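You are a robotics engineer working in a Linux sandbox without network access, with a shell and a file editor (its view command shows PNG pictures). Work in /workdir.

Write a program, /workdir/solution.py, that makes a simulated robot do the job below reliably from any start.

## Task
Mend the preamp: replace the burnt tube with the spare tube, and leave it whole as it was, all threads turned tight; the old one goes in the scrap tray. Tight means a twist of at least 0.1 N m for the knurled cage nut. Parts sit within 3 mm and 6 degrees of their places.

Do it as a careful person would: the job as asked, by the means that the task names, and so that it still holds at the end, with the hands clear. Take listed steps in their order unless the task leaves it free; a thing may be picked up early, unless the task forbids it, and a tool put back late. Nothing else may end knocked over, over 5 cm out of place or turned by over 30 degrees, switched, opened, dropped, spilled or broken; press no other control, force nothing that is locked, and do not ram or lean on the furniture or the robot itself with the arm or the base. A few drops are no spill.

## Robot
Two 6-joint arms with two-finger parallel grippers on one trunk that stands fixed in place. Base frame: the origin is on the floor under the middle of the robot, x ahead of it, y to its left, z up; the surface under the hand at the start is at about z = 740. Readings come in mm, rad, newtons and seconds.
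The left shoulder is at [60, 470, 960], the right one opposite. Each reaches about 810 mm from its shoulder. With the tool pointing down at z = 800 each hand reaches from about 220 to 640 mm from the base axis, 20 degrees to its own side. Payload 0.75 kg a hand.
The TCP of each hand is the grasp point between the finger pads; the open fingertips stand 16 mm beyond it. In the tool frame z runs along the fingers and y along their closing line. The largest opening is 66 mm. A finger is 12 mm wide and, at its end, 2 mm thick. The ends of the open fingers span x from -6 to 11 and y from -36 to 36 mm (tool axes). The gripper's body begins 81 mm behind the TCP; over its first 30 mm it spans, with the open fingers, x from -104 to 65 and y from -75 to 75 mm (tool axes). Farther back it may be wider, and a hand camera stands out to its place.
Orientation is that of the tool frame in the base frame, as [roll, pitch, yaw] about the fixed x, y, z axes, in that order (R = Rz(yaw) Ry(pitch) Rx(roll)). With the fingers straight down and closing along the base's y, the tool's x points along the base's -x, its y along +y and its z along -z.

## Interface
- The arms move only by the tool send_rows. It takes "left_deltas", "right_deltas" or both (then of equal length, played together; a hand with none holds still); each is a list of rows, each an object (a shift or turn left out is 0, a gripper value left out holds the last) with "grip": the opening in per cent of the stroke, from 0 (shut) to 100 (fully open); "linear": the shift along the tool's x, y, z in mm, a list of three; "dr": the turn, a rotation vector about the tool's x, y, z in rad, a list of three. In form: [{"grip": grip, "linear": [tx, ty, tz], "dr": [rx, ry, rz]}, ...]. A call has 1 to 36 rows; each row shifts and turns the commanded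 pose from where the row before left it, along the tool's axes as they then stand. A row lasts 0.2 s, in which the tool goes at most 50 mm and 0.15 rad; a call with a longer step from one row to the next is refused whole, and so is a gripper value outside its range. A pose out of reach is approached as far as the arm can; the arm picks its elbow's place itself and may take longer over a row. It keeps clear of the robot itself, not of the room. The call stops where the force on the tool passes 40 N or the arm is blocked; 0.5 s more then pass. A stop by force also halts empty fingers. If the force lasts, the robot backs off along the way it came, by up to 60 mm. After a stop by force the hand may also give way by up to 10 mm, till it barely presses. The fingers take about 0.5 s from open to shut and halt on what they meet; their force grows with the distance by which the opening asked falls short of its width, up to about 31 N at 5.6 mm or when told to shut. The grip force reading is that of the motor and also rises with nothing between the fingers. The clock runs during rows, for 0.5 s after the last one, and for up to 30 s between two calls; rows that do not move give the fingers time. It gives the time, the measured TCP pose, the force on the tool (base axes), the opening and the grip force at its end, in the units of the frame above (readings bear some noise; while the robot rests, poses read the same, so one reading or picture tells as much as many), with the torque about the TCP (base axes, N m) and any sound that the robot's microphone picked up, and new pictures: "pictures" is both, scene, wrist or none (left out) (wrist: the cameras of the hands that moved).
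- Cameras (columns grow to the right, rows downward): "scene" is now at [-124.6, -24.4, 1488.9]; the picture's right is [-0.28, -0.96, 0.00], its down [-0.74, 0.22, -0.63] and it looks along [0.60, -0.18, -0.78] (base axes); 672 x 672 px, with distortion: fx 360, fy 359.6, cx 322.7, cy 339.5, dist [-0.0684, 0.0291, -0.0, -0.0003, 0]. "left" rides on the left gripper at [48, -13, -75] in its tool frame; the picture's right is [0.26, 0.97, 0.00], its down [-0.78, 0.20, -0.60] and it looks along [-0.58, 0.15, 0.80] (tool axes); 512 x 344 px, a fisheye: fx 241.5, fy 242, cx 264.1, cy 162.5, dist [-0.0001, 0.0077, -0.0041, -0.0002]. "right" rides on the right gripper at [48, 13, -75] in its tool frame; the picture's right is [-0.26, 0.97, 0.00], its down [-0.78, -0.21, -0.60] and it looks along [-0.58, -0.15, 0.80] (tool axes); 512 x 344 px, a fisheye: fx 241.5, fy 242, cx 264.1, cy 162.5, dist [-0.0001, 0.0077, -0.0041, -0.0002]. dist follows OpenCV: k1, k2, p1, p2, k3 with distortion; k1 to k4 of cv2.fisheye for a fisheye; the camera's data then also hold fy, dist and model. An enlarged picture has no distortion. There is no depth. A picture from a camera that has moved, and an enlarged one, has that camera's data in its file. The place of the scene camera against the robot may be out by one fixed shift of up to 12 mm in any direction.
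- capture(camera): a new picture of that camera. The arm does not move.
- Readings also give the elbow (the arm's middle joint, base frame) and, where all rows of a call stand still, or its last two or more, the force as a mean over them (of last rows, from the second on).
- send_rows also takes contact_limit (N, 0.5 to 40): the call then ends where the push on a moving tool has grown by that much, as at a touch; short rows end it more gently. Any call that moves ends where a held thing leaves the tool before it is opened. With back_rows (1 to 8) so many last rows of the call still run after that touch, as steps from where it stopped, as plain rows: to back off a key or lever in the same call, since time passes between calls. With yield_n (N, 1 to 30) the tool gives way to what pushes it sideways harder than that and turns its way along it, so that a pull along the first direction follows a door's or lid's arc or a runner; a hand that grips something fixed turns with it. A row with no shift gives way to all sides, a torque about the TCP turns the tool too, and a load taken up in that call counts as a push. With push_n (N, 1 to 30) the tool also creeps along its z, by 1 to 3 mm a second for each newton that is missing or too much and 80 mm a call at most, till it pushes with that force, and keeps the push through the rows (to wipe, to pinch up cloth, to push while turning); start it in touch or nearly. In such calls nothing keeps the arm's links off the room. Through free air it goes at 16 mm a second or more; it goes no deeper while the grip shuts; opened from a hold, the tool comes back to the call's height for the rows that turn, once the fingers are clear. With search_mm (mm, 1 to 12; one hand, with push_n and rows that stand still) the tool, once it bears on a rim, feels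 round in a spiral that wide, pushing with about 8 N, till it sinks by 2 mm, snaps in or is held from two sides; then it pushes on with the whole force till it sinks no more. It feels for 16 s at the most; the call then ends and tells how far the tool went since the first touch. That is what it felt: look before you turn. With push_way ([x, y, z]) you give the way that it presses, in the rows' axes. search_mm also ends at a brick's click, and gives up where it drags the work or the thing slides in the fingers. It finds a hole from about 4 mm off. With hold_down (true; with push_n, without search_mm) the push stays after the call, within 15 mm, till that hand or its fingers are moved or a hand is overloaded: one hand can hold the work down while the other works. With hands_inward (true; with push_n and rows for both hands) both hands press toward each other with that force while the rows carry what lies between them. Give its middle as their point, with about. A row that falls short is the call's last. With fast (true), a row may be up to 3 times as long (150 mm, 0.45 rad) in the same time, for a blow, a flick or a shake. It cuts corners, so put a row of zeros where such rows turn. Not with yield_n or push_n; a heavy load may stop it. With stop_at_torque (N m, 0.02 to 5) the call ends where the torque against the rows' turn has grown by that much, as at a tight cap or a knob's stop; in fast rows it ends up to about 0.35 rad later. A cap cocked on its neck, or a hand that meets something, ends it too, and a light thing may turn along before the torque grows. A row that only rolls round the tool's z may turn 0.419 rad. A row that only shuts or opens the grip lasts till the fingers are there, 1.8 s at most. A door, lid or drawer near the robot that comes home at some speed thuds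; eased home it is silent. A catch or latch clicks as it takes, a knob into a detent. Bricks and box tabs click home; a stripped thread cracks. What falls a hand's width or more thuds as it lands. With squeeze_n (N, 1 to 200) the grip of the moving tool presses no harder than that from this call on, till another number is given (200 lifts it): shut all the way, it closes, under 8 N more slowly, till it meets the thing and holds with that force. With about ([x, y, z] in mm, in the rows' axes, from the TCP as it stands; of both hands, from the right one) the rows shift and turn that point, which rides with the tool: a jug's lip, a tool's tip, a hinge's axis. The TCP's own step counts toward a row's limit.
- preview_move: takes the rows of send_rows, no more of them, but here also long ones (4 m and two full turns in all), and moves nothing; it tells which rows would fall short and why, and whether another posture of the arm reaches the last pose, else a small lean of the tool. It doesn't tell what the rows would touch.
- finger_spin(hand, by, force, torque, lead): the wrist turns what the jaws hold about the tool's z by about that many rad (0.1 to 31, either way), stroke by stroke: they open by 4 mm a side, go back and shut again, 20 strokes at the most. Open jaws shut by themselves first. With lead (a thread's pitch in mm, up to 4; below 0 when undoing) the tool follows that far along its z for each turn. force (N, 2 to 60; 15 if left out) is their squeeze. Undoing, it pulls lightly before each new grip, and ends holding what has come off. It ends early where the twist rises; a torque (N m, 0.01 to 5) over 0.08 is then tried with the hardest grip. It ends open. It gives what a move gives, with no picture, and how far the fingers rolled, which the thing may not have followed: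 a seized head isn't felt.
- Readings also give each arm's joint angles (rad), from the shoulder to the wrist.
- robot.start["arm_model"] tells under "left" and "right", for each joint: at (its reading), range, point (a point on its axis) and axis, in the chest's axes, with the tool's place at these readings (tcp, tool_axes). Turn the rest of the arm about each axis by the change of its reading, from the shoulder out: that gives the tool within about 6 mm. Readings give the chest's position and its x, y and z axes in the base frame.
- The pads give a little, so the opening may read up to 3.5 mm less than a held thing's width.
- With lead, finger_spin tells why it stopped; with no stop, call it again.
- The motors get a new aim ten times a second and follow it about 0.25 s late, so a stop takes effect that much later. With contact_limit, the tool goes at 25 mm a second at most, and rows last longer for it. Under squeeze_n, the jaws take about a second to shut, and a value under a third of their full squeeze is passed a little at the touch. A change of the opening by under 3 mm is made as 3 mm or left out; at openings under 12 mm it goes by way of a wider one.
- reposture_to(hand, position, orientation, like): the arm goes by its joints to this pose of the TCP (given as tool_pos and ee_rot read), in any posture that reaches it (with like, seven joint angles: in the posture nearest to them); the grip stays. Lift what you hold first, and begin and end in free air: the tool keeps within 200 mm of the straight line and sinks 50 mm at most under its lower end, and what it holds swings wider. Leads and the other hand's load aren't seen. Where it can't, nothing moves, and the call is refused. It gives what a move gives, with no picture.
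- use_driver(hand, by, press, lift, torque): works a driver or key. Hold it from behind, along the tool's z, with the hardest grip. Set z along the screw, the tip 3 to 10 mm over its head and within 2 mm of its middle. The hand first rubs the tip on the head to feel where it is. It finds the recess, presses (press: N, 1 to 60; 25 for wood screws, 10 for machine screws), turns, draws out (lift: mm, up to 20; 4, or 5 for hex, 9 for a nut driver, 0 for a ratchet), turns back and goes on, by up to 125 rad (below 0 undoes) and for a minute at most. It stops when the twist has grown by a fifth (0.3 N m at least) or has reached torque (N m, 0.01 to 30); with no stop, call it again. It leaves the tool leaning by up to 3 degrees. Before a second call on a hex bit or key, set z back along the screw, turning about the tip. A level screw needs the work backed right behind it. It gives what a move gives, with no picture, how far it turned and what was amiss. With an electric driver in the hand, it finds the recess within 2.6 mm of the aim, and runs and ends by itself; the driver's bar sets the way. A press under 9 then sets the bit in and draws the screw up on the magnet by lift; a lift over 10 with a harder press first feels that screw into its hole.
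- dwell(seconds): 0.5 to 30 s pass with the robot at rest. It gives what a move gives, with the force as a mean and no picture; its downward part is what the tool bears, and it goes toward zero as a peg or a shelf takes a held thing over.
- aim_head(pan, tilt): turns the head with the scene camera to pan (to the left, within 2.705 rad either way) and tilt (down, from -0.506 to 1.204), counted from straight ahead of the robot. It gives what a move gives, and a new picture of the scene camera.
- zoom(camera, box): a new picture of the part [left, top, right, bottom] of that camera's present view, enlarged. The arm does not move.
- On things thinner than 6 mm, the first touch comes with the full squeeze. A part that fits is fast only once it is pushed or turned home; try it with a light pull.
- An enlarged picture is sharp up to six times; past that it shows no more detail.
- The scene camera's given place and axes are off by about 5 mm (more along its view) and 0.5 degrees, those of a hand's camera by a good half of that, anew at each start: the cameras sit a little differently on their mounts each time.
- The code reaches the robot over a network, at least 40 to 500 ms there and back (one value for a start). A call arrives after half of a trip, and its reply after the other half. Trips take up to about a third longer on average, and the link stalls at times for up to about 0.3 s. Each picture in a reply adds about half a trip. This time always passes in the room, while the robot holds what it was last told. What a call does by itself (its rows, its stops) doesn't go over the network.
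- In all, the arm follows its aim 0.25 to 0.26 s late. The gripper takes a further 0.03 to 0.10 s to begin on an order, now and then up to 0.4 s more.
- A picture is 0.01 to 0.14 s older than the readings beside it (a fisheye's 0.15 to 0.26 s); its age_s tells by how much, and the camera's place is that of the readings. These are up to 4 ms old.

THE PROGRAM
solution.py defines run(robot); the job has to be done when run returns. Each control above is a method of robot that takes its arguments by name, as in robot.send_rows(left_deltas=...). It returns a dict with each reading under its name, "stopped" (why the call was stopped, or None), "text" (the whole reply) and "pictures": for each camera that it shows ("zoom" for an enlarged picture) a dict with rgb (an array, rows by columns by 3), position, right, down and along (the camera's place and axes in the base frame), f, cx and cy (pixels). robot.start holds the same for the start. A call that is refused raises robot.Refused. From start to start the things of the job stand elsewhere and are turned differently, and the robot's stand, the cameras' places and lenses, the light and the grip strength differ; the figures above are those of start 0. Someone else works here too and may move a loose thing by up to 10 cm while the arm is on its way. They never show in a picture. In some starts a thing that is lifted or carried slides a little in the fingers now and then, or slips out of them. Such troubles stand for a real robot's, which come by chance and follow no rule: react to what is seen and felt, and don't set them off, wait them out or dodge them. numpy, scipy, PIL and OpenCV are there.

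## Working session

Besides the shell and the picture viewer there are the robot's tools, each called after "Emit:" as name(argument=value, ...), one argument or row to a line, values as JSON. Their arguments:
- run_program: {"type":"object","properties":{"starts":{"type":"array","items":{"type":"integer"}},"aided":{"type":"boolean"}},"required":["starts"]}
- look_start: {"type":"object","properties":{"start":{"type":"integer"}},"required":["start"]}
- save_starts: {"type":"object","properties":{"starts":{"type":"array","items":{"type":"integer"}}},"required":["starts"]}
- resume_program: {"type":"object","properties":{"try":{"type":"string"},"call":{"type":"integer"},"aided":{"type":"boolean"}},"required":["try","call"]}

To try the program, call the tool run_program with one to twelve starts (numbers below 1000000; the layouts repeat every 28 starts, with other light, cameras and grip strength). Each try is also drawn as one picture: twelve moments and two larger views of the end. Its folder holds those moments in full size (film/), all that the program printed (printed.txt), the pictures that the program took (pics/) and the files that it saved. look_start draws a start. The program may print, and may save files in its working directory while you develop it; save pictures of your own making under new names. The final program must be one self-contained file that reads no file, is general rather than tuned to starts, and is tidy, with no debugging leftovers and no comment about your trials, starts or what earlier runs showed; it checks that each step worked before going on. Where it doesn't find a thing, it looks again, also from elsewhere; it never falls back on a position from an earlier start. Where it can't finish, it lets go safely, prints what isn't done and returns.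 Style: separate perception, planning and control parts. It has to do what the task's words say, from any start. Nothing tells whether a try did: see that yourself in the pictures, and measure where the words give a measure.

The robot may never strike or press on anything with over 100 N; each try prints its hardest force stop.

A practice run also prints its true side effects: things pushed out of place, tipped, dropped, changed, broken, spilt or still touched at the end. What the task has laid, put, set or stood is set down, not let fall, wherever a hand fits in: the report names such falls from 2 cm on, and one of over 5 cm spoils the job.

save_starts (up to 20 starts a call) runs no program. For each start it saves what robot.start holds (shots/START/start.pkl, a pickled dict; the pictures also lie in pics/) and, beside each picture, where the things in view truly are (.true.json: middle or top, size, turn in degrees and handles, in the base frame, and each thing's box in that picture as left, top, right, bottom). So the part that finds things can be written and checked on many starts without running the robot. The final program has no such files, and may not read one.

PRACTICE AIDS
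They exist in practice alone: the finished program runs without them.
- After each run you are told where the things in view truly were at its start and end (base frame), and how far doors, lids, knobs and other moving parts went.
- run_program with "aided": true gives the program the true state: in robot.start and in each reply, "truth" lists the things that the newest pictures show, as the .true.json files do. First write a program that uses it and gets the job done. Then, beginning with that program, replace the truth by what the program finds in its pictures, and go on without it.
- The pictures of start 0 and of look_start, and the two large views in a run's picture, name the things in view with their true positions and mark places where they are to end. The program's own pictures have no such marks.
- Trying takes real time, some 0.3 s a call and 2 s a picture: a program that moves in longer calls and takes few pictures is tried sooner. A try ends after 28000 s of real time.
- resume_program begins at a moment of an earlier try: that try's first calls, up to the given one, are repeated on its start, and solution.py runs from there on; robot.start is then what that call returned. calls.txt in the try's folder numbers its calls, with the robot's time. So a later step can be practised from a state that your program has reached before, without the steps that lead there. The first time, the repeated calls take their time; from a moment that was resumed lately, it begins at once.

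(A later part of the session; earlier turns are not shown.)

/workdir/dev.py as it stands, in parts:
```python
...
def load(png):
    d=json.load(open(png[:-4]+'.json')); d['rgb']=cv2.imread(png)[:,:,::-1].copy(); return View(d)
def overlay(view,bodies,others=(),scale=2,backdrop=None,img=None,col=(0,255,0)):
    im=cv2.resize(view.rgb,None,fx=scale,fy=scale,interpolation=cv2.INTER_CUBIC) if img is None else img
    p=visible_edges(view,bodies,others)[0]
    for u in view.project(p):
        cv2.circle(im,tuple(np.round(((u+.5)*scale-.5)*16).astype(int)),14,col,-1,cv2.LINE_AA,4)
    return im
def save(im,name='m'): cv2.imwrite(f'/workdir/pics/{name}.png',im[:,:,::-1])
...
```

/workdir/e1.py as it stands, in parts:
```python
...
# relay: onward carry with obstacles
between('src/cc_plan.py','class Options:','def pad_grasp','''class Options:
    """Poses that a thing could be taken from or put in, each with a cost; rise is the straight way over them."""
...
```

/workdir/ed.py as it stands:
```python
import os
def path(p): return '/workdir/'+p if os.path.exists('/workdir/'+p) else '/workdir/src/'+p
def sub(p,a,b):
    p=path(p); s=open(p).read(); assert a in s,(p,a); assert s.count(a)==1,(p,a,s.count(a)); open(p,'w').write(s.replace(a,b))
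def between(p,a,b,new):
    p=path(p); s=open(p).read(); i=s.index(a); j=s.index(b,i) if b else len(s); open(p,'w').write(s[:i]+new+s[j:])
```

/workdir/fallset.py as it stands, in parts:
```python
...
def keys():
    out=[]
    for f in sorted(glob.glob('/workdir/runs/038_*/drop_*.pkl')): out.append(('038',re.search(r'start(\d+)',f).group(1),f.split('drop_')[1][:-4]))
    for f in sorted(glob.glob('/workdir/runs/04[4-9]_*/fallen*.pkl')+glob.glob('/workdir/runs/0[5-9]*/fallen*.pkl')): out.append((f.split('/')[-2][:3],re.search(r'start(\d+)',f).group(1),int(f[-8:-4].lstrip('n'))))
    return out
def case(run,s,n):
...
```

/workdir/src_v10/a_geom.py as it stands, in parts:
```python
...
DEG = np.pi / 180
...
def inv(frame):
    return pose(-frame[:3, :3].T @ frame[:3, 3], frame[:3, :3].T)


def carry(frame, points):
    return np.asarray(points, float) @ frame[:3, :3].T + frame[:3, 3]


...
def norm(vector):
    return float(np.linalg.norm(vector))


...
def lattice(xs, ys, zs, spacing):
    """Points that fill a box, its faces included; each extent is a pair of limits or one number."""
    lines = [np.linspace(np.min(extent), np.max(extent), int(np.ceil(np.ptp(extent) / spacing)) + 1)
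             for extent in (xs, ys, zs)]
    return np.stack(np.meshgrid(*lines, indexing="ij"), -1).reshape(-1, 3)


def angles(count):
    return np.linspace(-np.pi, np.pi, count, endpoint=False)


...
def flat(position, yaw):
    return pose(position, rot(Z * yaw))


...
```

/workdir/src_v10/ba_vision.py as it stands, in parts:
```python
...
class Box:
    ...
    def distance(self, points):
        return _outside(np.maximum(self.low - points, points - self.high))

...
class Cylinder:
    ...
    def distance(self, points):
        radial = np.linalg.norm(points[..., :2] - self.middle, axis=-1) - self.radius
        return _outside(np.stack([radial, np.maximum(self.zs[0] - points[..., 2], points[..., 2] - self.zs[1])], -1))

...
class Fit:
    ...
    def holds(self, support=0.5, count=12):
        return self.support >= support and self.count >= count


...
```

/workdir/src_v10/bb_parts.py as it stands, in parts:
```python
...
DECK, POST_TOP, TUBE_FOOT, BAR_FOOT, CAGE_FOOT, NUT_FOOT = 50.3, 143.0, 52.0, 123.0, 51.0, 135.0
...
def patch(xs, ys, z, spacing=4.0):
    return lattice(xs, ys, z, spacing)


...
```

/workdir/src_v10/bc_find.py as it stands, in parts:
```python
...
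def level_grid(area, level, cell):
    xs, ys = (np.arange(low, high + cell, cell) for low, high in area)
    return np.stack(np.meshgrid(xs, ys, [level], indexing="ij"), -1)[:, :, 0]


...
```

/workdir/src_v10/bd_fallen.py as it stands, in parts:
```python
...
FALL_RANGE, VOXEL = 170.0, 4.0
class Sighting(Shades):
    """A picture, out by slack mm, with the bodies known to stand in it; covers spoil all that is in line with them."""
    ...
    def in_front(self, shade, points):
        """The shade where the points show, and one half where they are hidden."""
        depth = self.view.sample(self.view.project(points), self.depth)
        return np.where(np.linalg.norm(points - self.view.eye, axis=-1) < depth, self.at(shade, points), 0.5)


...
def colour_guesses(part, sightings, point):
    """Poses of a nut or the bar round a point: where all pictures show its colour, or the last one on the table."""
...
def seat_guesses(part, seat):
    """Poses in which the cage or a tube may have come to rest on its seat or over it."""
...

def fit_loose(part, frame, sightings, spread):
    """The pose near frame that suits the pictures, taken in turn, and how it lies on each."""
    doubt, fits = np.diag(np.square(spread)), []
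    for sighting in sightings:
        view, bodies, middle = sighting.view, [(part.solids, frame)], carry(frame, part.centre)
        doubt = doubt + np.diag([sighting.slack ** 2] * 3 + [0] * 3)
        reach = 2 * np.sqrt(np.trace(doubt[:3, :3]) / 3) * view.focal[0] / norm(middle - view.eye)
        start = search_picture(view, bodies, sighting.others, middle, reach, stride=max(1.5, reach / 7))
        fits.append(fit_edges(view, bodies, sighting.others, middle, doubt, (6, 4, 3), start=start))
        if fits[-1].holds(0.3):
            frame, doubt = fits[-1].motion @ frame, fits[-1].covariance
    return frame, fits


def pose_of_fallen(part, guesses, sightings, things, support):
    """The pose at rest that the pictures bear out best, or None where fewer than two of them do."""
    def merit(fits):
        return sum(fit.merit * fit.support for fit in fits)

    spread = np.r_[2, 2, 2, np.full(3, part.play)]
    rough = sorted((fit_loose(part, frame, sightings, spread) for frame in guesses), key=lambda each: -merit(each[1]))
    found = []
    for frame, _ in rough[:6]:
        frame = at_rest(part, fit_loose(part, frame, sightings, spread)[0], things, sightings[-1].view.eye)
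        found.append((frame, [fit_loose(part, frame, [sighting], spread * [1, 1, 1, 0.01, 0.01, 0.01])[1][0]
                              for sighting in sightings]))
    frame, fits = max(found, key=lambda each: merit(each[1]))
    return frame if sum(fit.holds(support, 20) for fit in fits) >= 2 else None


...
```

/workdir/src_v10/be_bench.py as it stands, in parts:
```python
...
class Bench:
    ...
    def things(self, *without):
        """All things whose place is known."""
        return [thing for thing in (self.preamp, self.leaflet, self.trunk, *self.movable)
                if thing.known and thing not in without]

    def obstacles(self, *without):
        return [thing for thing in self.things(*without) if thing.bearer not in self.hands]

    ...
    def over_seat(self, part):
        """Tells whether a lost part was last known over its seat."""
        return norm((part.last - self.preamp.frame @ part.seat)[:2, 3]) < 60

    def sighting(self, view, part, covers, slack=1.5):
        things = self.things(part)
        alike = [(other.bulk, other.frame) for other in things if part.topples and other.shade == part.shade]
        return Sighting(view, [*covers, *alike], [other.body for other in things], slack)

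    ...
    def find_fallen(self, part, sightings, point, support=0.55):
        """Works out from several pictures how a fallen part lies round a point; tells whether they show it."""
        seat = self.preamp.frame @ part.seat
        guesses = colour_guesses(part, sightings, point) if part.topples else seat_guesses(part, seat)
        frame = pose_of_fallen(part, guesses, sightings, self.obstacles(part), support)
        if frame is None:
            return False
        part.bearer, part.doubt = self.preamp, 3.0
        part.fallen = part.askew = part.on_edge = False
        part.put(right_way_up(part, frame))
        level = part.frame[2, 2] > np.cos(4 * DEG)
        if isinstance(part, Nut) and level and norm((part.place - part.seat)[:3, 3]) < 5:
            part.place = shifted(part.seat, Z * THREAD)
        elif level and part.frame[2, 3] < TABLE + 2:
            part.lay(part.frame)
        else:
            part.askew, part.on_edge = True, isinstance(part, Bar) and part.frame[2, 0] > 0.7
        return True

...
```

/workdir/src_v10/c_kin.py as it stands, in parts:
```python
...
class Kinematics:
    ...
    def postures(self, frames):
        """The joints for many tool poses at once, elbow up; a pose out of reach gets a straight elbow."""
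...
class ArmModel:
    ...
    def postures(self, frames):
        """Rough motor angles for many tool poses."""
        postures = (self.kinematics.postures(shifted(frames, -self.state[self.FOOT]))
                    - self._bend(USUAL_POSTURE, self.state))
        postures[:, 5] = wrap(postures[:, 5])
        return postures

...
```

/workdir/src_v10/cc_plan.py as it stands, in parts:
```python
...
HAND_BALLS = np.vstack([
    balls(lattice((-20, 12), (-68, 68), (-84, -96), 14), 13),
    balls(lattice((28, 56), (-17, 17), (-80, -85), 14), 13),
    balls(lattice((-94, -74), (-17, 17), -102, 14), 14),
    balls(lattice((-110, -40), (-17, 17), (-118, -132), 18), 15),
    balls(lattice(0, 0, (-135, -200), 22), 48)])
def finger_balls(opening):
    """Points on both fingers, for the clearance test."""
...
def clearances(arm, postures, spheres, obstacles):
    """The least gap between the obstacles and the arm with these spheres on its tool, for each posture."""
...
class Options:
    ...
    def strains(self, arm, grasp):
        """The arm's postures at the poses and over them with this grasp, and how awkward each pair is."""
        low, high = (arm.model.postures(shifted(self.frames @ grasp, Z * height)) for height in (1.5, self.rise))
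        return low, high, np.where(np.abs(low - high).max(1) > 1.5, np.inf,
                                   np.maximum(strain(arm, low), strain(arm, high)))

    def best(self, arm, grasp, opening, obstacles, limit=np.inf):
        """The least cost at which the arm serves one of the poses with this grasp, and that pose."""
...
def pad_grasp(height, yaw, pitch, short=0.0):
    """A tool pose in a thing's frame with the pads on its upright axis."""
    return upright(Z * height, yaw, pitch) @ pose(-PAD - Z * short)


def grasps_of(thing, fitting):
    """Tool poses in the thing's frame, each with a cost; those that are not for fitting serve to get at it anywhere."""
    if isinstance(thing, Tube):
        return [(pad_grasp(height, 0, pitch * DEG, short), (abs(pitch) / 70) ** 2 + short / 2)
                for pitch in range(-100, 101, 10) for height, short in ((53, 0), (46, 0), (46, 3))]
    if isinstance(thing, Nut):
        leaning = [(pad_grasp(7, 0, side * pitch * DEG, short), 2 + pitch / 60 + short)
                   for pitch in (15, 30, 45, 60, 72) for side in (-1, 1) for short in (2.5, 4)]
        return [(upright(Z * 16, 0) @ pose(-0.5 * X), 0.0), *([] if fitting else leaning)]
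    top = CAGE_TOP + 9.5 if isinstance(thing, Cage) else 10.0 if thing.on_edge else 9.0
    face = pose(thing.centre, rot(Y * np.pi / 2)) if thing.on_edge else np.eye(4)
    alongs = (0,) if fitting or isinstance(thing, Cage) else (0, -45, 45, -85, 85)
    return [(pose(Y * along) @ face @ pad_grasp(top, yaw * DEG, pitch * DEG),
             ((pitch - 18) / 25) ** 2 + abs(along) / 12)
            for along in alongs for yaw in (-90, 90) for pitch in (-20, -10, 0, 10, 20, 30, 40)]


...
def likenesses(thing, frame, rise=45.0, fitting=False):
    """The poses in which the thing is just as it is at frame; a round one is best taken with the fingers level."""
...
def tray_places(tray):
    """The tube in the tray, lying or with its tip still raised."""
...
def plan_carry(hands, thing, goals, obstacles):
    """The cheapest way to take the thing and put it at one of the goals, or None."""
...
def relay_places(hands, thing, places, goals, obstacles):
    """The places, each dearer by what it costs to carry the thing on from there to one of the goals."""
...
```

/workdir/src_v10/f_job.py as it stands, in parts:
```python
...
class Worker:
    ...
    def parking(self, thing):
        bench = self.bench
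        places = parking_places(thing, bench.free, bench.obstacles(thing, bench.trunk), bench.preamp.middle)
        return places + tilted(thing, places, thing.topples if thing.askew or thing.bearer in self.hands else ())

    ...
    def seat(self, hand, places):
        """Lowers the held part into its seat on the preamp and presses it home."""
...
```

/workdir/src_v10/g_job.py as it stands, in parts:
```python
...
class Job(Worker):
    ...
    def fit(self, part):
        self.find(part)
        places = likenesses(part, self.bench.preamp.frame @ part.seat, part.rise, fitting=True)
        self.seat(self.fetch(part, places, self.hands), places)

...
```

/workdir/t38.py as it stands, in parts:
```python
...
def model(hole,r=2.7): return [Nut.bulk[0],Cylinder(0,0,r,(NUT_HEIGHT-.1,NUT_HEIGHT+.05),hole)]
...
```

```bash
cd /workdir && sed -n 1,400p src/ba_vision.py | grep -n "class \|def \|\"\"\"" | cut -c1-170; sed -n '/^class View/,/def rays/p' src/ba_vision.py; sed -n '/^class Fit/,/^def /p' src/ba_vision.py
```

```text
7:class View:
8:    """One picture with its lens and its pose in the base frame."""
10:    def __init__(self, picture, finest=np.inf):
11:        """finest is the longest focal length (pixels) that is of use; a finer picture is scaled down to it."""
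25:    def eye(self):
28:    def _gain(self, square):
34:    def _skew(self, plane):
41:    def project(self, points):
52:    def rays(self, pixels):
65:    def on_level(self, pixels, height):
69:    def shows(self, pixels, margin=4):
76:    def box_round(self, points, margin, least):
77:        """A square of the picture, for enlarging, that holds the points; None where it would be too large."""
86:    def sample(self, pixels, image=None):
92:def tone(red, green, blue):
100:class Box:
101:    def __init__(self, xs, ys, zs, colour, fillet=0.0, weight=1.0):
105:    def hit(self, eye, rays):
110:    def distance(self, points):
113:    def surface(self):
117:    def edges(self, eye, spacing):
133:class Cylinder:
134:    """Upright in its part's frame."""
136:    def __init__(self, x, y, radius, zs, colour, fillet=0.0, weight=1.0):
141:    def hit(self, eye, rays):
151:    def distance(self, points):
155:    def surface(self):
158:    def edges(self, eye, spacing):
176:class Dome:
177:    """A ball on its part's upright axis, of which the outline of the upper half shows."""
181:    def __init__(self, z, radius, colour):
184:    def hit(self, eye, rays):
189:    def edges(self, eye, spacing):
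198:class Hull:
199:    """A convex body; the ridges, pairs of corner numbers, are the edges that may be fitted."""
203:    def __init__(self, corners, colour=UNKNOWN, ridges=()):
208:    def hit(self, eye, rays):
214:    def distance(self, points):
217:    def edges(self, eye, spacing):
227:def _outside(excess):
228:    """The signed distance from a body, given by how far points exceed it along each of its axes."""
232:def _rounded(points, ways, eye, middle, fillet):
233:    """Edge points moved out to where a rounded edge shows its outline."""
239:def cast(eye, rays, scene):
240:    """Depth and nominal colour of what each ray meets; scene is a list of (solids, pose)."""
251:def visible_edges(view, bodies, others):
252:    """Points, directions, expected colour steps (zero: any step) and weights of the bodies' visible edges."""
279:class Fit:
280:    """The motion about a pivot that brings a model onto the picture, and how well it lies there."""
282:    def __init__(self, twist, pivot, covariance, count, support):
286:    def holds(self, support=0.5, count=12):
290:def agreement(change, steps):
291:    """How much of each change of colour goes the way of the expected step."""
297:def edge_responses(view, points, outward, ways, steps, reach):
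298:    """For each edge point, how well the picture shows its colour step at offsets across the edge."""
311:def edge_peaks(offsets, response, count=3):
312:    """The strongest local maxima of each response: their offsets and strengths (0 to 1)."""
322:def fit_edges(view, bodies, others, pivot, spread, reaches=(8, 5, 3), start=None):
323:    """Moves the bodies together till their edges lie on those of the picture.
326:    """
357:def best_motion(view, bodies, others, motions, stride):
358:    """That one of many motions which lays the bodies' edges best on the picture, judged at a grain of stride pixels."""
373:def search_picture(view, bodies, others, pivot, reach, rolls=(0.0,), stride=2.0):
374:    """The turn about the camera that lays the bodies best on the picture, within reach pixels."""
382:def search_level(view, bodies, others, pivot, reach, turn):
383:    """The level shift (within reach mm) and turn (within turn rad) that lay the bodies best on the picture."""
class View:
    """One picture with its lens and its pose in the base frame."""

    def __init__(self, picture, finest=np.inf):
        """finest is the longest focal length (pixels) that is of use; a finer picture is scaled down to it."""
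        scale = min(1.0, finest / picture["f"])
        self.rgb = cv2.resize(np.asarray(picture["rgb"]), None, fx=scale, fy=scale, interpolation=cv2.INTER_AREA)
        self.height, self.width = self.rgb.shape[:2]
        self.frame = pose(picture["position"], from_axes([picture["right"], picture["down"], picture["along"]]))
        self.focal = scale * np.array([picture["f"], picture.get("fy", picture["f"])])
        self.centre = scale * (np.array([picture["cx"], picture["cy"]]) + 0.5) - 0.5
        self.fisheye = picture.get("model") == "fisheye"
        self.dist = np.zeros(5)
        given = np.asarray(picture.get("dist", []), float)
        self.dist[:len(given)] = given
        self.tones = cv2.GaussianBlur(np.sqrt(self.rgb.astype(np.float32) / 255), (0, 0), 0.7)

    @property
    def eye(self):
        return self.frame[:3, 3]

    def _gain(self, square):
        k = self.dist
        if self.fisheye:
            return 1 + square * (k[0] + square * (k[1] + square * (k[2] + square * k[3])))
        return 1 + square * (k[0] + square * (k[1] + square * k[4]))

    def _skew(self, plane):
        x, y = plane[..., 0], plane[..., 1]
        p, q = self.dist[2:4]
        square = x * x + y * y
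        return np.stack([2 * p * x * y + q * (square + 2 * x * x),
                         2 * q * x * y + p * (square + 2 * y * y)], -1)

    def project(self, points):
        local = carry(inv(self.frame), points)
        if self.fisheye:
            radius = np.linalg.norm(local[..., :2], axis=-1, keepdims=True) + 1e-9
            angle = np.minimum(np.arctan2(radius, local[..., 2:]), 1.7)
            plane = local[..., :2] / radius * angle * self._gain(angle ** 2)
        else:
            plane = np.clip(local[..., :2] / np.maximum(local[..., 2:], 1e-3), -4, 4)
            plane = plane * self._gain((plane ** 2).sum(-1, keepdims=True)) + self._skew(plane)
        return plane * self.focal + self.centre

    def rays(self, pixels):
class Fit:
    """The motion about a pivot that brings a model onto the picture, and how well it lies there."""

    def __init__(self, twist, pivot, covariance, count, support):
        self.twist, self.motion, self.covariance = twist, twist_pose(twist, pivot), covariance
        self.count, self.support, self.merit = count, support, support * count ** 0.3

    def holds(self, support=0.5, count=12):
        return self.support >= support and self.count >= count


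def agreement(change, steps):
```

```bash
cd /workdir && python - <<'E'
from ed import *
sub('src/bd_fallen.py','''def fit_loose(part''','''def deck_guesses(tube, sightings, preamp, things, count=3):
    """Poses of a tube that lies on the preamp's deck, where all pictures show something other than its colour."""
    area = (-60.0, 140.0), (-130.0, 130.0)
    grid = carry(preamp.frame, level_grid(area, DECK + 14, VOXEL))
    scores = np.prod([sighting.in_front("not teal", grid) for sighting in sightings], axis=0) ** (1 / len(sightings))
    for thing in things:
        for solid in thing.bulk:
            scores[solid.distance(carry(inv(thing.frame), grid)) < 3] = 0
    spots = np.array([flat(point, yaw) for point in lattice((-27, 105), (-98, 98), DECK, VOXEL) for yaw in angles(32)])
    body = patch((-24, 28), (-9, 9), 0, 6) @ spots[:, :2, :3].transpose(0, 2, 1) + spots[:, None, :2, 3]
    merits = map_coordinates(scores, np.moveaxis((body - np.array(area)[:, 0]) / VOXEL, -1, 0), order=1).mean(1)
    frames = []
    for _ in range(count):
        spot = spots[merits.argmax()]
        frames += [preamp.frame @ spot @ flat(0 * Z, turn) @ tube.rest for turn in (0, np.pi)]
        merits[np.linalg.norm(spots[:, :2, 3] - spot[:2, 3], axis=1) < 20] = 0
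    return frames


def fit_loose(part''')
E
cat > t61.py <<'E'
import dev
from dev import *
import time
run=sys.argv[1]; ck=sys.argv[2]; true=np.array(eval(sys.argv[3]))
n,w,off=pickle.load(open(f'runs/{run}/ck_{ck}.pkl','rb'))
b=w.bench; tube=w.burnt
ims=[]
for tag in sys.argv[4:]:
    cls,g,S,f=pickle.load(open(f'runs/{run}/fallen{tag}.pkl','rb'))
    sights=[]
    for i,(v,others) in enumerate(S):
        v.tones=cv2.GaussianBlur(np.sqrt(v.rgb.astype(np.float32)/255),(0,0),0.7)
        nb=len(b.things(tube)); sights.append(Sighting(v,others[:-nb],others[-nb:],1.5))
    t0=time.time(); G=deck_guesses(tube,sights,b.preamp,b.obstacles(tube)); t1=time.time()
    print(tag,f'{t1-t0:.1f}s')
    spread=np.r_[2,2,2,np.full(3,tube.play)]
    for fr in G:
        f2,fits=fit_loose(tube,fr,sights,spread); f2,fits=fit_loose(tube,f2,sights,spread)
        print('  guess',(carry(fr,tube.centre)-off-true).round(),'->',(carry(f2,tube.centre)-off-true).round(1),f2[:3,2].round(2),[f'{x.support:.2f}/{x.count}' for x in fits], f'{sum(x.merit*x.support for x in fits):.2f}')
    f=pose_of_fallen(tube,list(g)+G,sights,b.obstacles(tube),0.55)
    print('  result',None if f is None else (carry(f,tube.centre)-off-true).round(1), f'{time.time()-t1:.1f}s')
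    if f is not None:
        ims+= [cv2.resize(overlay(s.view,[(tube.solids,f)],s.others,scale=1),(512,344)) for s in sights[:3]]
if ims: save(grid(ims,3))
E
python t61.py 053_start49 313 "[542,127,806]" 328 332 336 401
```

```text
328 0.6s
  guess [-4.  3. -2.] -> [-5.7  1.  -6.7] [-0.85  0.49  0.18] ['0.55/95', '0.48/89', '0.41/28'] 2.53
  guess [-4.  3. -2.] -> [ 0.1 -0.6  0.3] [ 0.87 -0.48 -0.13] ['0.85/81', '0.82/69', '0.73/41'] 6.75
  guess [-19.  15.  -2.] -> [-10.2   0.6  -0.3] [ 0.89 -0.46  0.07] ['0.58/81', '0.27/67', '0.37/27'] 1.86
  guess [-19.  15.  -2.] -> [-26.3  22.2  -1.5] [-0.7   0.71 -0.05] ['0.47/85', '0.43/66', '0.35/63'] 1.91
  guess [-35.  27.  -2.] -> [-28.6  14.7  -3.7] [ 0.75 -0.67 -0.05] ['0.41/85', '0.29/70', '0.33/61'] 1.31
  guess [-35.  27.  -2.] -> [-27.1  23.1  -1.8] [-0.7   0.71 -0.07] ['0.44/85', '0.44/65', '0.30/65'] 1.74
  result [ 0.1 -0.6  0.3] 3.8s
332 0.5s
  guess [-4.  3. -2.] -> [-7.3 -4.  -8.7] [-0.95  0.29 -0.06] ['0.40/71', '0.44/82', '0.30/61', '0.41/33'] 2.08
  guess [-4.  3. -2.] -> [ 0.1 -0.5  0.3] [ 0.87 -0.48 -0.13] ['0.83/79', '0.87/81', '0.82/69', '0.75/41'] 9.47
  guess [-23.  15.  -2.] -> [-30.   10.   -0.9] [ 0.69 -0.63 -0.37] ['0.42/89', '0.32/76', '0.33/80', '0.17/44'] 1.57
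  guess [-23.  15.  -2.] -> [-28.1  20.5  -3.2] [-0.64  0.64 -0.43] ['0.44/63', '0.41/59', '0.41/64', '0.19/56'] 1.97
  guess [12. -9. -2.] -> [12.8 -6.8 -2.8] [-0.82  0.56  0.11] ['0.49/92', '0.65/68', '0.36/86', '0.41/63'] 3.53
  guess [12. -9. -2.] -> [ 0.1 -0.6  0.3] [ 0.87 -0.48 -0.13] ['0.82/81', '0.86/81', '0.83/73', '0.78/40'] 9.64
  result [ 0.1 -0.6  0.3] 5.1s
336 0.6s
  guess [-4.  3. -2.] -> [-5.4 -0.5 -6.4] [-0.88  0.48  0.03] ['0.47/67', '0.42/83', '0.51/93', '0.45/78', '0.49/28'] 3.88
  guess [-4.  3. -2.] -> [ 0.2 -0.6  0.1] [ 0.87 -0.48 -0.13] ['0.85/70', '0.82/81', '0.87/81', '0.84/69', '0.73/41'] 12.04
  guess [-19.  15.  -2.] -> [-27.7  10.9  -5.9] [ 0.73 -0.59 -0.34] ['0.28/65', '0.40/84', '0.36/77', '0.43/84', '0.18/45'] 2.14
  guess [-19.  15.  -2.] -> [-26.2  19.3  -2.5] [-0.69  0.67 -0.27] ['0.52/80', '0.27/60', '0.50/61', '0.49/69', '0.24/58'] 3.16
  guess [12. -9. -2.] -> [12.7 -6.9 -2.5] [-0.83  0.53  0.16] ['0.38/83', '0.44/91', '0.62/70', '0.40/89', '0.42/59'] 3.86
  guess [12. -9. -2.] -> [ 0.2 -0.5  0.2] [ 0.87 -0.48 -0.12] ['0.87/68', '0.81/82', '0.85/82', '0.82/72', '0.76/41'] 12.06
  result [ 0.2 -0.5  0.2] 6.3s
401 0.6s
  guess [-4.  3. -2.] -> [ -6.1  -2.1 -10.2] [-0.91  0.4  -0.08] ['0.44/76', '0.38/85', '0.39/70', '0.38/28'] 2.22
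  guess [-4.  3. -2.] -> [-0.1 -0.6  0.5] [ 0.87 -0.48 -0.13] ['0.82/79', '0.87/79', '0.81/69', '0.73/39'] 9.24
  guess [-23.  15.  -2.] -> [-30.8   9.5  -2.2] [ 0.67 -0.63 -0.39] ['0.39/82', '0.35/77', '0.36/80', '0.17/46'] 1.62
  guess [-23.  15.  -2.] -> [-26.5  20.8  -1.9] [-0.73  0.64 -0.25] ['0.40/66', '0.35/72', '0.41/74', '0.25/61'] 1.83
  guess [12. -9. -2.] -> [11.8 -6.6 -2. ] [-0.82  0.57  0.08] ['0.43/90', '0.62/67', '0.28/82', '0.41/61'] 2.94
  guess [12. -9. -2.] -> [-0.  -0.7  0.4] [ 0.87 -0.48 -0.13] ['0.82/79', '0.87/79', '0.81/70', '0.71/41'] 9.20
  result [-0.  -0.7  0.4] 5.1s
```

```bash
cd /workdir && cat fallset.py t47.py | cut -c1-200; grep -h "pose_of_fallen \[" -A1 runs/04[4-9]*/log.txt runs/05*/log.txt | grep -v "^--" | paste - - | sed 's/  */ /g' | grep -E "tube|cage" | cut -c1-200 | head -40
```

```text
# all recorded falls: yields (tag, bench, part, sightings, point, truth centre, tilt)
from dev import *
import re, t24
def tones(v): v.tones=cv2.GaussianBlur(np.sqrt(v.rgb.astype(np.float32)/255),(0,0),0.7); return v
EXTRA={('86',169):([310,-73,746],180),('86',170):([310,-73,746],180),('87',153):([561,-157,746],180),('87',154):([561,-157,746],180)}
for n in (758,762,766,778): EXTRA['87',n]=([319,-40,746],180)
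for n in (156,160,165): EXTRA['92',n]=([470,-131,746],0)
for n in (448,471,475,498,521,544,567,590): EXTRA['86',n]=([372,515,744],0)
EXTRA['68',202]=([505,237,796],0)
def keys():
    out=[]
    for f in sorted(glob.glob('/workdir/runs/038_*/drop_*.pkl')): out.append(('038',re.search(r'start(\d+)',f).group(1),f.split('drop_')[1][:-4]))
    for f in sorted(glob.glob('/workdir/runs/04[4-9]_*/fallen*.pkl')+glob.glob('/workdir/runs/0[5-9]*/fallen*.pkl')): out.append((f.split('/')[-2][:3],re.search(r'start(\d+)',f).group(1),int(f[-8:-4].
    return out
def case(run,s,n):
    if run=='038':
        w,part,views,t=t24.sample(s,n); b=w.bench
        part.last=b.preamp.frame@part.seat; part.bearer=part.place=None
        if n=='nut1':
            o=b.nuts[0]; o.bearer=None; o.place=pose(t24.sample(s,'nut0')[3]['at']-6*Z); o.bulk=[Cylinder(0,0,12,(-5,17),GOLD)]
        S=[b.sighting(v,part,c) for k,v,c in views[1:]][::-1]
        return b,part,S,part.last[:3,3],t['at'],t['tilt']
    d=f'/workdir/runs/{run}_start{s}'
    cls,g,V,f=pickle.load(open(f'{d}/fallen{n:03}.pkl','rb'))
    l=[l for l in open(d+'/log.txt') if re.match(rf'\s*#{n} t\d+ find_fallen',l)][0]
    cks=sorted(int(c.split('ck_')[1][:-4]) for c in glob.glob(d+'/ck_*.pkl')); c=max(k for k in cks if k<n)
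    _,w,off=pickle.load(open(f'{d}/ck_{c:03}.pkl','rb')); b=w.bench
    name=re.search(r'find_fallen (.*) (True|False) askew',l).group(1)
    part=[t for t in b.movable if t.name==name and (name!='tube' or t is w.burnt)]
    if not part: return None
    part=part[0]
    if 'true [' in l: at=np.array(eval(l.split('true ')[-1].strip()[:-1])); tilt=float(re.search(r'tilt [\d.]+/(\d+)',l).group(1))
    elif (s,n) in EXTRA: at,tilt=EXTRA[s,n]
    else: return None
    at=np.array(at,float)+off
    if part.known: part.last=part.frame
    part.bearer=part.place=None
    S=[]
    for v,o in V:
        nc=6 if v.eye[2]>1400 else 1
        S.append(b.sighting(tones(v),part,o[:nc],5.0 if nc==1 and norm(at-b.preamp.middle)>200 else 1.5))
    return b,part,S,at+[15,-10,0],at,tilt
from fallset import *
from multiprocessing import Pool
import time
def one(k):
    if len(sys.argv)>2 and not re.search(sys.argv[2],f"{k[0]}:{k[1]}:{k[2]}"): return None
    c=case(*k)
    if c is None: return None
    b,part,S,point,at,tilt=c
    if len(sys.argv)>1 and type(part).__name__ not in sys.argv[1]: return None
    t0=time.time(); ok=b.find_fallen(part,S,point); dt=time.time()-t0
    tag=f'{k[0]}:{k[1]}:{k[2]} {type(part).__name__} v{len(S)} z{at[2]:.0f} tilt {tilt:.0f}'
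    if not ok: return 'NONE',tag,dt
    e=part.middle-at; ax=part.frame[2,2]; tl=np.degrees(np.arccos(min(1,abs(ax)))); tt=min(tilt,180-tilt)
    good=norm(e)<(6 if isinstance(part,Nut) else 7) and abs(tl-tt)<14
    return ('ok' if good else 'BAD'),tag+f' -> e {e.round(0)} tilt {tl:.0f}',dt
if __name__=='__main__':
    R=[r for r in Pool(2).map(one,keys()) if r]
    for r in R:
        if r[0]!='ok': print(*r[:2])
    print({k:sum(r[0]==k for r in R) for k in ('ok','BAD','NONE')},'time',np.mean([r[2] for r in R]).round(1),np.max([r[2] for r in R]).round(1))
 #301 pose_of_fallen ['0.89/26', '0.96/46', '0.65/65']	 #301 t464 find_fallen tube True askew True edge False [-0. 14. 94.] [tube: est-true [ 0.8 -0.2 0.8] tilt 23.7/24 yaw 104.8/-91.0 true [454.0, 12
 #258 pose_of_fallen ['0.96/107', '0.65/418', '0.82/407']	 #258 t443 find_fallen cage True askew True edge False [ 2. -2. 106.] [cage: est-true [ 0.7 0.3 -0.8] tilt 3.2/3 yaw 1.1/-89.0 true [357.0, -4
 #195 pose_of_fallen ['0.47/111', '0.48/585', '0.61/412']	 #195 t309 find_fallen cage True askew True edge False [ 2. -1. 106.] [cage: est-true [-0.1 -0.1 -0.7] tilt 3.1/3 yaw 1.2/-89.0 true [408.0, 5
 #223 pose_of_fallen ['0.90/71', '0.45/586', '0.72/398']	 #223 t340 find_fallen cage True askew True edge False [ 2. 2. 111.] [cage: est-true [-0.4 0.4 -0.5] tilt 7.3/8 yaw 1.0/-89.0 true [408.0, 61.0
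 #222 pose_of_fallen ['0.66/456', '0.70/410', '0.67/324']	 #222 t377 find_fallen cage True askew True edge False [ 1. -2. 106.] [cage: est-true [ 0.4 -0.3 -1.4] tilt 3.1/3 yaw 0.7/-89.0 true [458.0, 1
 #240 pose_of_fallen ['0.81/389', '0.75/445', '0.86/423']	 #240 t388 find_fallen cage True askew True edge False [ 1. 1. 101.] [cage: est-true [0.7 0.1 0.4] tilt 0.8/0 yaw -0.2/-90.0 true [457.0, 111.
 #268 pose_of_fallen ['0.72/383', '0.71/259', '0.70/275']	 #268 t463 find_fallen cage True askew True edge False [ -2. -1. 110.] [cage: est-true [-0.8 0.7 -1.3] tilt 5.6/6 yaw 0.6/-90.0 true [454.0, 1
 #356 pose_of_fallen ['0.74/105', '0.81/80', '0.76/88']	 #356 t620 find_fallen burnt tube True askew True edge False [ 0. -1. 92.] [burnt tube: est-true [-1.2 -0.1 1.2] tilt 0.9/0 yaw 33.8/-86.0 true 
 #336 pose_of_fallen ['0.32/100', '0.42/60', '0.36/96', '0.40/75', '0.17/89']	 #336 t571 find_fallen burnt tube True askew True edge False [ 3. 5. 88.] [burnt tube: est-true [-31.3 38.4 22.1] tilt 15.
 #376 pose_of_fallen ['0.65/36', '0.19/98', '0.65/73', '0.15/99', '0.18/85']	 #376 t647 find_fallen burnt tube True askew True edge False [-7. 8. 99.] [burnt tube: est-true [-42.7 40.9 33. ] tilt 23.5
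 #401 pose_of_fallen ['0.70/61', '0.25/100', '0.59/79', '0.18/86']	 #401 t694 find_fallen burnt tube True askew True edge False [ 2. 4. 97.] [burnt tube: est-true [-33.9 37.7 31.3] tilt 26.6/99 yaw 74
 #303 pose_of_fallen ['0.48/85', '0.73/375', '0.78/395']	 #303 t458 find_fallen cage True askew True edge False [ -1. 2. 111.] [cage: est-true [-1. -0. -1.1] tilt 2.2/3 yaw -0.5/-90.0 true [407.0, 12.
 #290 pose_of_fallen ['0.71/67', '0.63/424', '0.71/357']	 #290 t493 find_fallen cage True askew True edge False [ 1. -2. 111.] 
 #254 pose_of_fallen ['0.95/77', '0.74/435', '0.82/433']	 #254 t389 find_fallen cage True askew True edge False [ 2. 1. 101.] [cage: est-true [ 0.1 -0.8 -0.2] tilt 1.3/0 yaw 0.0/-90.0 true [407.0, 61.
 #387 pose_of_fallen ['0.67/39', '0.97/67', '0.77/92']	 #387 t595 find_fallen burnt tube True askew True edge False [-1. -1. 93.] 
 #244 pose_of_fallen ['0.81/81', '0.56/536', '0.82/401']	 #244 t398 find_fallen cage True askew True edge False [ 1. -1. 106.] [cage: est-true [-0.5 0.2 -0.8] tilt 3.2/3 yaw 0.9/-89.0 true [408.0, 58.
 #312 pose_of_fallen ['0.60/115', '0.59/401', '0.67/376']	 #312 t534 find_fallen cage True askew True edge False [ -3. 1. 110.] [cage: est-true [-0.2 0.5 -1. ] tilt 5.4/6 yaw -0.8/-90.0 true [403.0, -
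 #316 pose_of_fallen ['0.74/34', '0.80/90', '0.63/83']	 #316 t561 find_fallen burnt tube True askew True edge False [-1. 14. 95.] [burnt tube: est-true [-0.3 -0.5 1.9] tilt 23.1/24 yaw 73.6/-90.0 true
```

```bash
cd /workdir && sed -i 's/return b,part,S,at+\[15,-10,0\],at,tilt/return b,part,S,at+[15,-10,0],at,tilt/' fallset.py && python - <<'E'
from ed import *
sub('src/be_bench.py','''        guesses = colour_guesses(part, sightings, point) if part.topples else seat_guesses(part, seat)
        frame = pose_of_fallen(part, guesses, sightings, self.obstacles(part), support)
''','''        things = self.obstacles(part)
        guesses = colour_guesses(part, sightings, point) if part.topples else seat_guesses(part, seat)
        if isinstance(part, Tube):
            guesses += deck_guesses(part, sightings, self.preamp, things)
        frame = pose_of_fallen(part, guesses, sightings, things, support)
''')
E
cat > t62.py <<'E'
import dev
from fallset import *
from multiprocessing import Pool
import time
def one(k):
    try: c=case(*k)
    except Exception as e: return None
    if c is None: return None
    b,part,S,point,at,tilt=c
    if k[1]=='49' and k[2]>430: return None
    last=[]
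    pf=dev.pose_of_fallen
    def pof(part,g,S,things,sup):
        f=pf(part,g,S,things,sup)
        if f is not None: last.extend(fit_loose(part,f,[s],np.r_[2,2,2,np.full(3,part.play*.01)])[1][0] for s in S)
        return f
    dev.pose_of_fallen=pof
    ok=b.find_fallen(part,S,point); dev.pose_of_fallen=pf
    tag=f'{k[0]}:{k[1]}:{k[2]} {type(part).__name__} v{len(S)} z{at[2]:.0f} tilt {tilt:.0f}'
    if not ok: return 'NONE',tag,0
    e=part.middle-at; ax=part.frame[2,2]; tl=np.degrees(np.arccos(min(1,abs(ax)))); tt=min(tilt,180-tilt)
    good=norm(e)<(6 if isinstance(part,Nut) else 7) and abs(tl-tt)<14
    return ('ok' if good else 'BAD'),tag+f' -> e {e.round(0)} tilt {tl:.0f}',np.average([f.support for f in last],weights=[f.count+1e-6 for f in last])
if __name__=='__main__':
    R=[r for r in Pool(3).map(one,keys(),1) if r]
    for r in R:
        if r[0]!='ok' or r[2]<0.56: print(*r[:2],round(r[2],2))
    print({k:sum(r[0]==k for r in R) for k in ('ok','BAD','NONE')})
E
nproc; timeout 570 python t62.py
```

```text
2
BAD 038:56:nut0 Nut v5 z881 tilt 180 -> e [-1.  1.  3.] tilt 20 0.7
BAD 038:58:nut0 Nut v5 z881 tilt 180 -> e [-1.  0.  3.] tilt 17 0.71
NONE 038:58:tube Tube v5 z754 tilt 93 0
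BAD 038:60:bar Bar v5 z802 tilt 90 -> e [ 2. -1.  1.] tilt 62 0.55
NONE 038:62:nut0 Nut v5 z885 tilt 90 0
NONE 038:62:tube Tube v5 z754 tilt 93 0
ok 038:66:cage Cage v5 z851 tilt 6 -> e [ 0. -0.  1.] tilt 6 0.53
NONE 038:66:nut1 Nut v5 z796 tilt 0 0
BAD 038:66:tube Tube v5 z754 tilt 93 -> e [77. -8. 54.] tilt 81 0.49
NONE 044:68:202 Nut v3 z796 tilt 0 0
BAD 044:68:206 Nut v4 z796 tilt 0 -> e [ 1. -0.  3.] tilt 19 0.97
BAD 044:69:968 Nut v3 z750 tilt 90 -> e [-6. -2. -0.] tilt 90 0.68
BAD 044:84:134 Nut v3 z881 tilt 180 -> e [2. 1. 2.] tilt 17 0.77
BAD 044:86:133 Nut v3 z885 tilt 90 -> e [ 1. -0. -0.] tilt 28 0.63
BAD 044:87:117 Nut v3 z885 tilt 90 -> e [3. 3. 1.] tilt 68 0.64
ok 044:87:118 Nut v3 z885 tilt 90 -> e [ 2.  1. -0.] tilt 90 0.54
NONE 044:87:758 Nut v3 z746 tilt 180 0
NONE 044:87:762 Nut v4 z746 tilt 180 0
ok 044:87:766 Nut v5 z746 tilt 180 -> e [1. 1. 0.] tilt 0 0.54
ok 044:87:782 Nut v4 z746 tilt 180 -> e [0. 0. 0.] tilt 0 0.53
NONE 044:92:156 Nut v3 z746 tilt 0 0
NONE 044:92:160 Nut v4 z746 tilt 0 0
NONE 044:92:165 Nut v5 z746 tilt 0 0
BAD 044:92:264 Nut v3 z885 tilt 90 -> e [-1.  1.  1.] tilt 56 0.64
BAD 046:121:485 Nut v4 z746 tilt 180 -> e [-3. -3.  4.] tilt 90 0.69
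NONE 046:121:657 Nut v3 z750 tilt 90 0
NONE 046:97:767 Nut v3 z750 tilt 90 0
BAD 047:124:591 Nut v3 z886 tilt 0 -> e [ 0. -1. -2.] tilt 17 0.82
BAD 052:49:247 Nut v3 z885 tilt 90 -> e [ 5. -4.  1.] tilt 64 0.68
BAD 053:224:166 Nut v3 z885 tilt 90 -> e [ 2. -0.  1.] tilt 70 0.7
NONE 053:224:700 Nut v3 z746 tilt 180 0
BAD 053:78:247 Nut v3 z885 tilt 90 -> e [1. 1. 1.] tilt 70 0.66
BAD 053:80:139 Nut v3 z885 tilt 90 -> e [ 2. -0.  1.] tilt 62 0.65
NONE 053:80:140 Nut v3 z885 tilt 90 0
{'ok': 128, 'BAD': 16, 'NONE': 14}
```

```bash
cd /workdir && python - <<'E'
from ed import *
sub('src/bd_fallen.py','''    """The pose at rest that the pictures bear out best, or None where fewer than two of them do."""''','''    """The pose at rest that the pictures bear out best; None where fewer than two do, or the others deny it."""''')
sub('src/bd_fallen.py','''    return frame if sum(fit.holds(support, 20) for fit in fits) >= 2 else None
''','''    denied = sum((fit.support - support + 0.05) * fit.count for fit in fits) < 0
    return None if denied or sum(fit.holds(support, 20) for fit in fits) < 2 else frame
''')
sub('src/be_bench.py','''        """Tells whether a lost part was last known over its seat."""
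        return norm((part.last - self.preamp.frame @ part.seat)[:2, 3]) < 60
''','''        """Tells whether a lost part was last known over its seat, or a tube anywhere over the deck round it."""
        return norm((part.last - self.preamp.frame @ part.seat)[:2, 3]) < (150 if isinstance(part, Tube) else 60)
''')
sub('src/cc_plan.py','''    alongs = (0,) if fitting or isinstance(thing, Cage) else (0, -45, 45, -85, 85)
''','''    anywhere = isinstance(thing, Bar) and not fitting
    alongs = (0, -23, 23, -45, 45, -68, 68, -85, 85, -93, 93) if anywhere else (0,)
    pitches = (-20, -10, 0, 10, 20, 30, 40, *((55, 70) if anywhere else ()))
''')
sub('src/cc_plan.py','''for yaw in (-90, 90) for pitch in (-20, -10, 0, 10, 20, 30, 40)]''','''for yaw in (-90, 90) for pitch in pitches]''')
E
cat > t63.py <<'E'
import dev
from fallset import *
import time
def show(c,th):
    if c is None: return 'NONE'
    def d(f):
        t=f@c.grasp; q=c.hand.model.postures(t[None])[0]
        return f"{t[:3,3].round()} lean {np.degrees(np.arccos(min(1,-t[2,2]))):.0f} cam{'up' if t[2,0]>0 else 'dn'} e{q[2]:.1f} r{q[3]:.1f}"
    return f"{th.name} {c.hand.side[0]} {c.cost:.1f} grasp {c.grasp[:3,3].round()}: {d(th.frame@c.turn)} -> {d(c.goal)}"
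n,w,off=pickle.load(open('runs/053_start70/ck_337.pkl','rb')); b=w.bench
t0=time.time(); print(show(plan_carry(w.hands,b.bar,w.parking(b.bar),b.obstacles(b.bar)),b.bar),time.time()-t0)
b,part,S,point,at,tilt=case('053','49',328)
print(b.find_fallen(part,S,point), part.middle-at, part.askew)
n,w,off=pickle.load(open('runs/053_start49/ck_313.pkl','rb')); w.bench=b; w.hands=b.hands
goals=tray_places(b.tray); obs=b.obstacles(part)
print(show(plan_carry(w.hands,part,goals,obs),part))
places=relay_places(w.hands,part,w.parking(part),goals,obs)
print(show(plan_carry(w.hands,part,places,obs),part))
E
python t63.py
```

```text
clamp bar l 18.6 grasp [16. 99.  5.]: [503. 207. 817.] lean 41 camup e1.1 r0.7 -> [330. 591. 765.] lean 47 camup e1.7 r0.2 0.46739697456359863Traceback (most recent call last):
  File "/workdir/t63.py", line 12, in <module>
    b,part,S,point,at,tilt=case('053','49',328)
    ^^^^^^^^^^^^^^^^^^^^^^
TypeError: cannot unpack non-iterable NoneType object
```

```bash
cd /workdir && sed -i "s/case('053','49',328)/case('053','49',336)/" t63.py && python t63.py
```

```text
clamp bar l 18.6 grasp [16. 99.  5.]: [503. 207. 817.] lean 41 camup e1.1 r0.7 -> [330. 591. 765.] lean 47 camup e1.7 r0.2 0.470775842666626
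True [ 1.23 -0.48  0.11] True
NONE
NONE
```

```bash
cd /workdir && cat >> t63.py <<'E'
print(carry(inv(b.preamp.frame),[carry(part.frame,0*Z),carry(part.frame,77*Z)]).round())
starts=likenesses(part,part.frame,45.)
for hand in w.hands:
  for opening in (36,32):
   for h in (20,30,38,46,53,60):
    row=[]
    for pitch in range(-140,141,20):
        low,high,c=starts.strains(hand,pad_grasp(h,0,pitch*DEG,0)); best=(-99,0,0)
        for i in np.flatnonzero(np.isfinite(c)):
            P=np.vstack([low[i],(low[i]+high[i])/2])
            t=clearances(hand,P,finger_balls(opening),obs).min(); bd=clearances(hand,P,HAND_BALLS,obs).min()
            if min(t,bd)>best[0]: best=(min(t,bd),t,bd)
        row.append('   .   ' if best[0]==-99 else f'{best[1]:3.0f}/{best[2]:3.0f}')
    if any('/' in r for r in row): print(hand.side[0],opening,h,' '.join(row))
E
python t63.py | tail -n +5
```

```text
[[  3. -15.  71.]
 [ 71. -51.  61.]]
l 36 20 -14/ 15 -10/ -6  -9/  3    .       .       .       .       .       .       .       .       .       .    -12/ -9 -14/ 14
l 36 30 -13/ 11 -11/ -5  -6/  1    .       .       .       .       .       .       .       .       .       .    -12/-11 -12/  6
l 36 38 -13/ 10 -12/ -6    .       .       .       .       .       .       .       .       .       .       .    -11/  7 -14/  2
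l 36 46 -15/  5  -6/ -7    .       .       .       .       .       .       .       .       .       .       .     -9/ -2 -13/  0
l 36 53 -13/ -1  -7/ -8    .       .       .       .       .       .       .       .       .       .       .    -13/ -7 -12/ -2
l 36 60 -12/ -4  -9/ -7    .       .       .       .       .       .       .       .       .       .       .    -11/-11 -14/ -5
l 32 20 -13/ 15 -12/ -6  -7/  3    .       .       .       .       .       .       .       .       .       .    -12/ 14 -15/ 14
l 32 30 -13/ 11 -10/ -5  -5/  1    .       .       .       .       .       .       .       .       .       .    -11/  2 -14/  6
l 32 38 -14/ 10 -11/ -6    .       .       .       .       .       .       .       .       .       .       .    -11/ -6 -14/  2
l 32 46 -13/  5  -5/ -7    .       .       .       .       .       .       .       .       .       .       .     -8/ -2 -12/  0
l 32 53 -12/ -1  -7/ -8    .       .       .       .       .       .       .       .       .       .       .    -14/ -6 -14/ -2
l 32 60 -12/ -4  -8/ -7    .       .       .       .       .       .       .       .       .       .       .    -11/-11 -13/ -5
```

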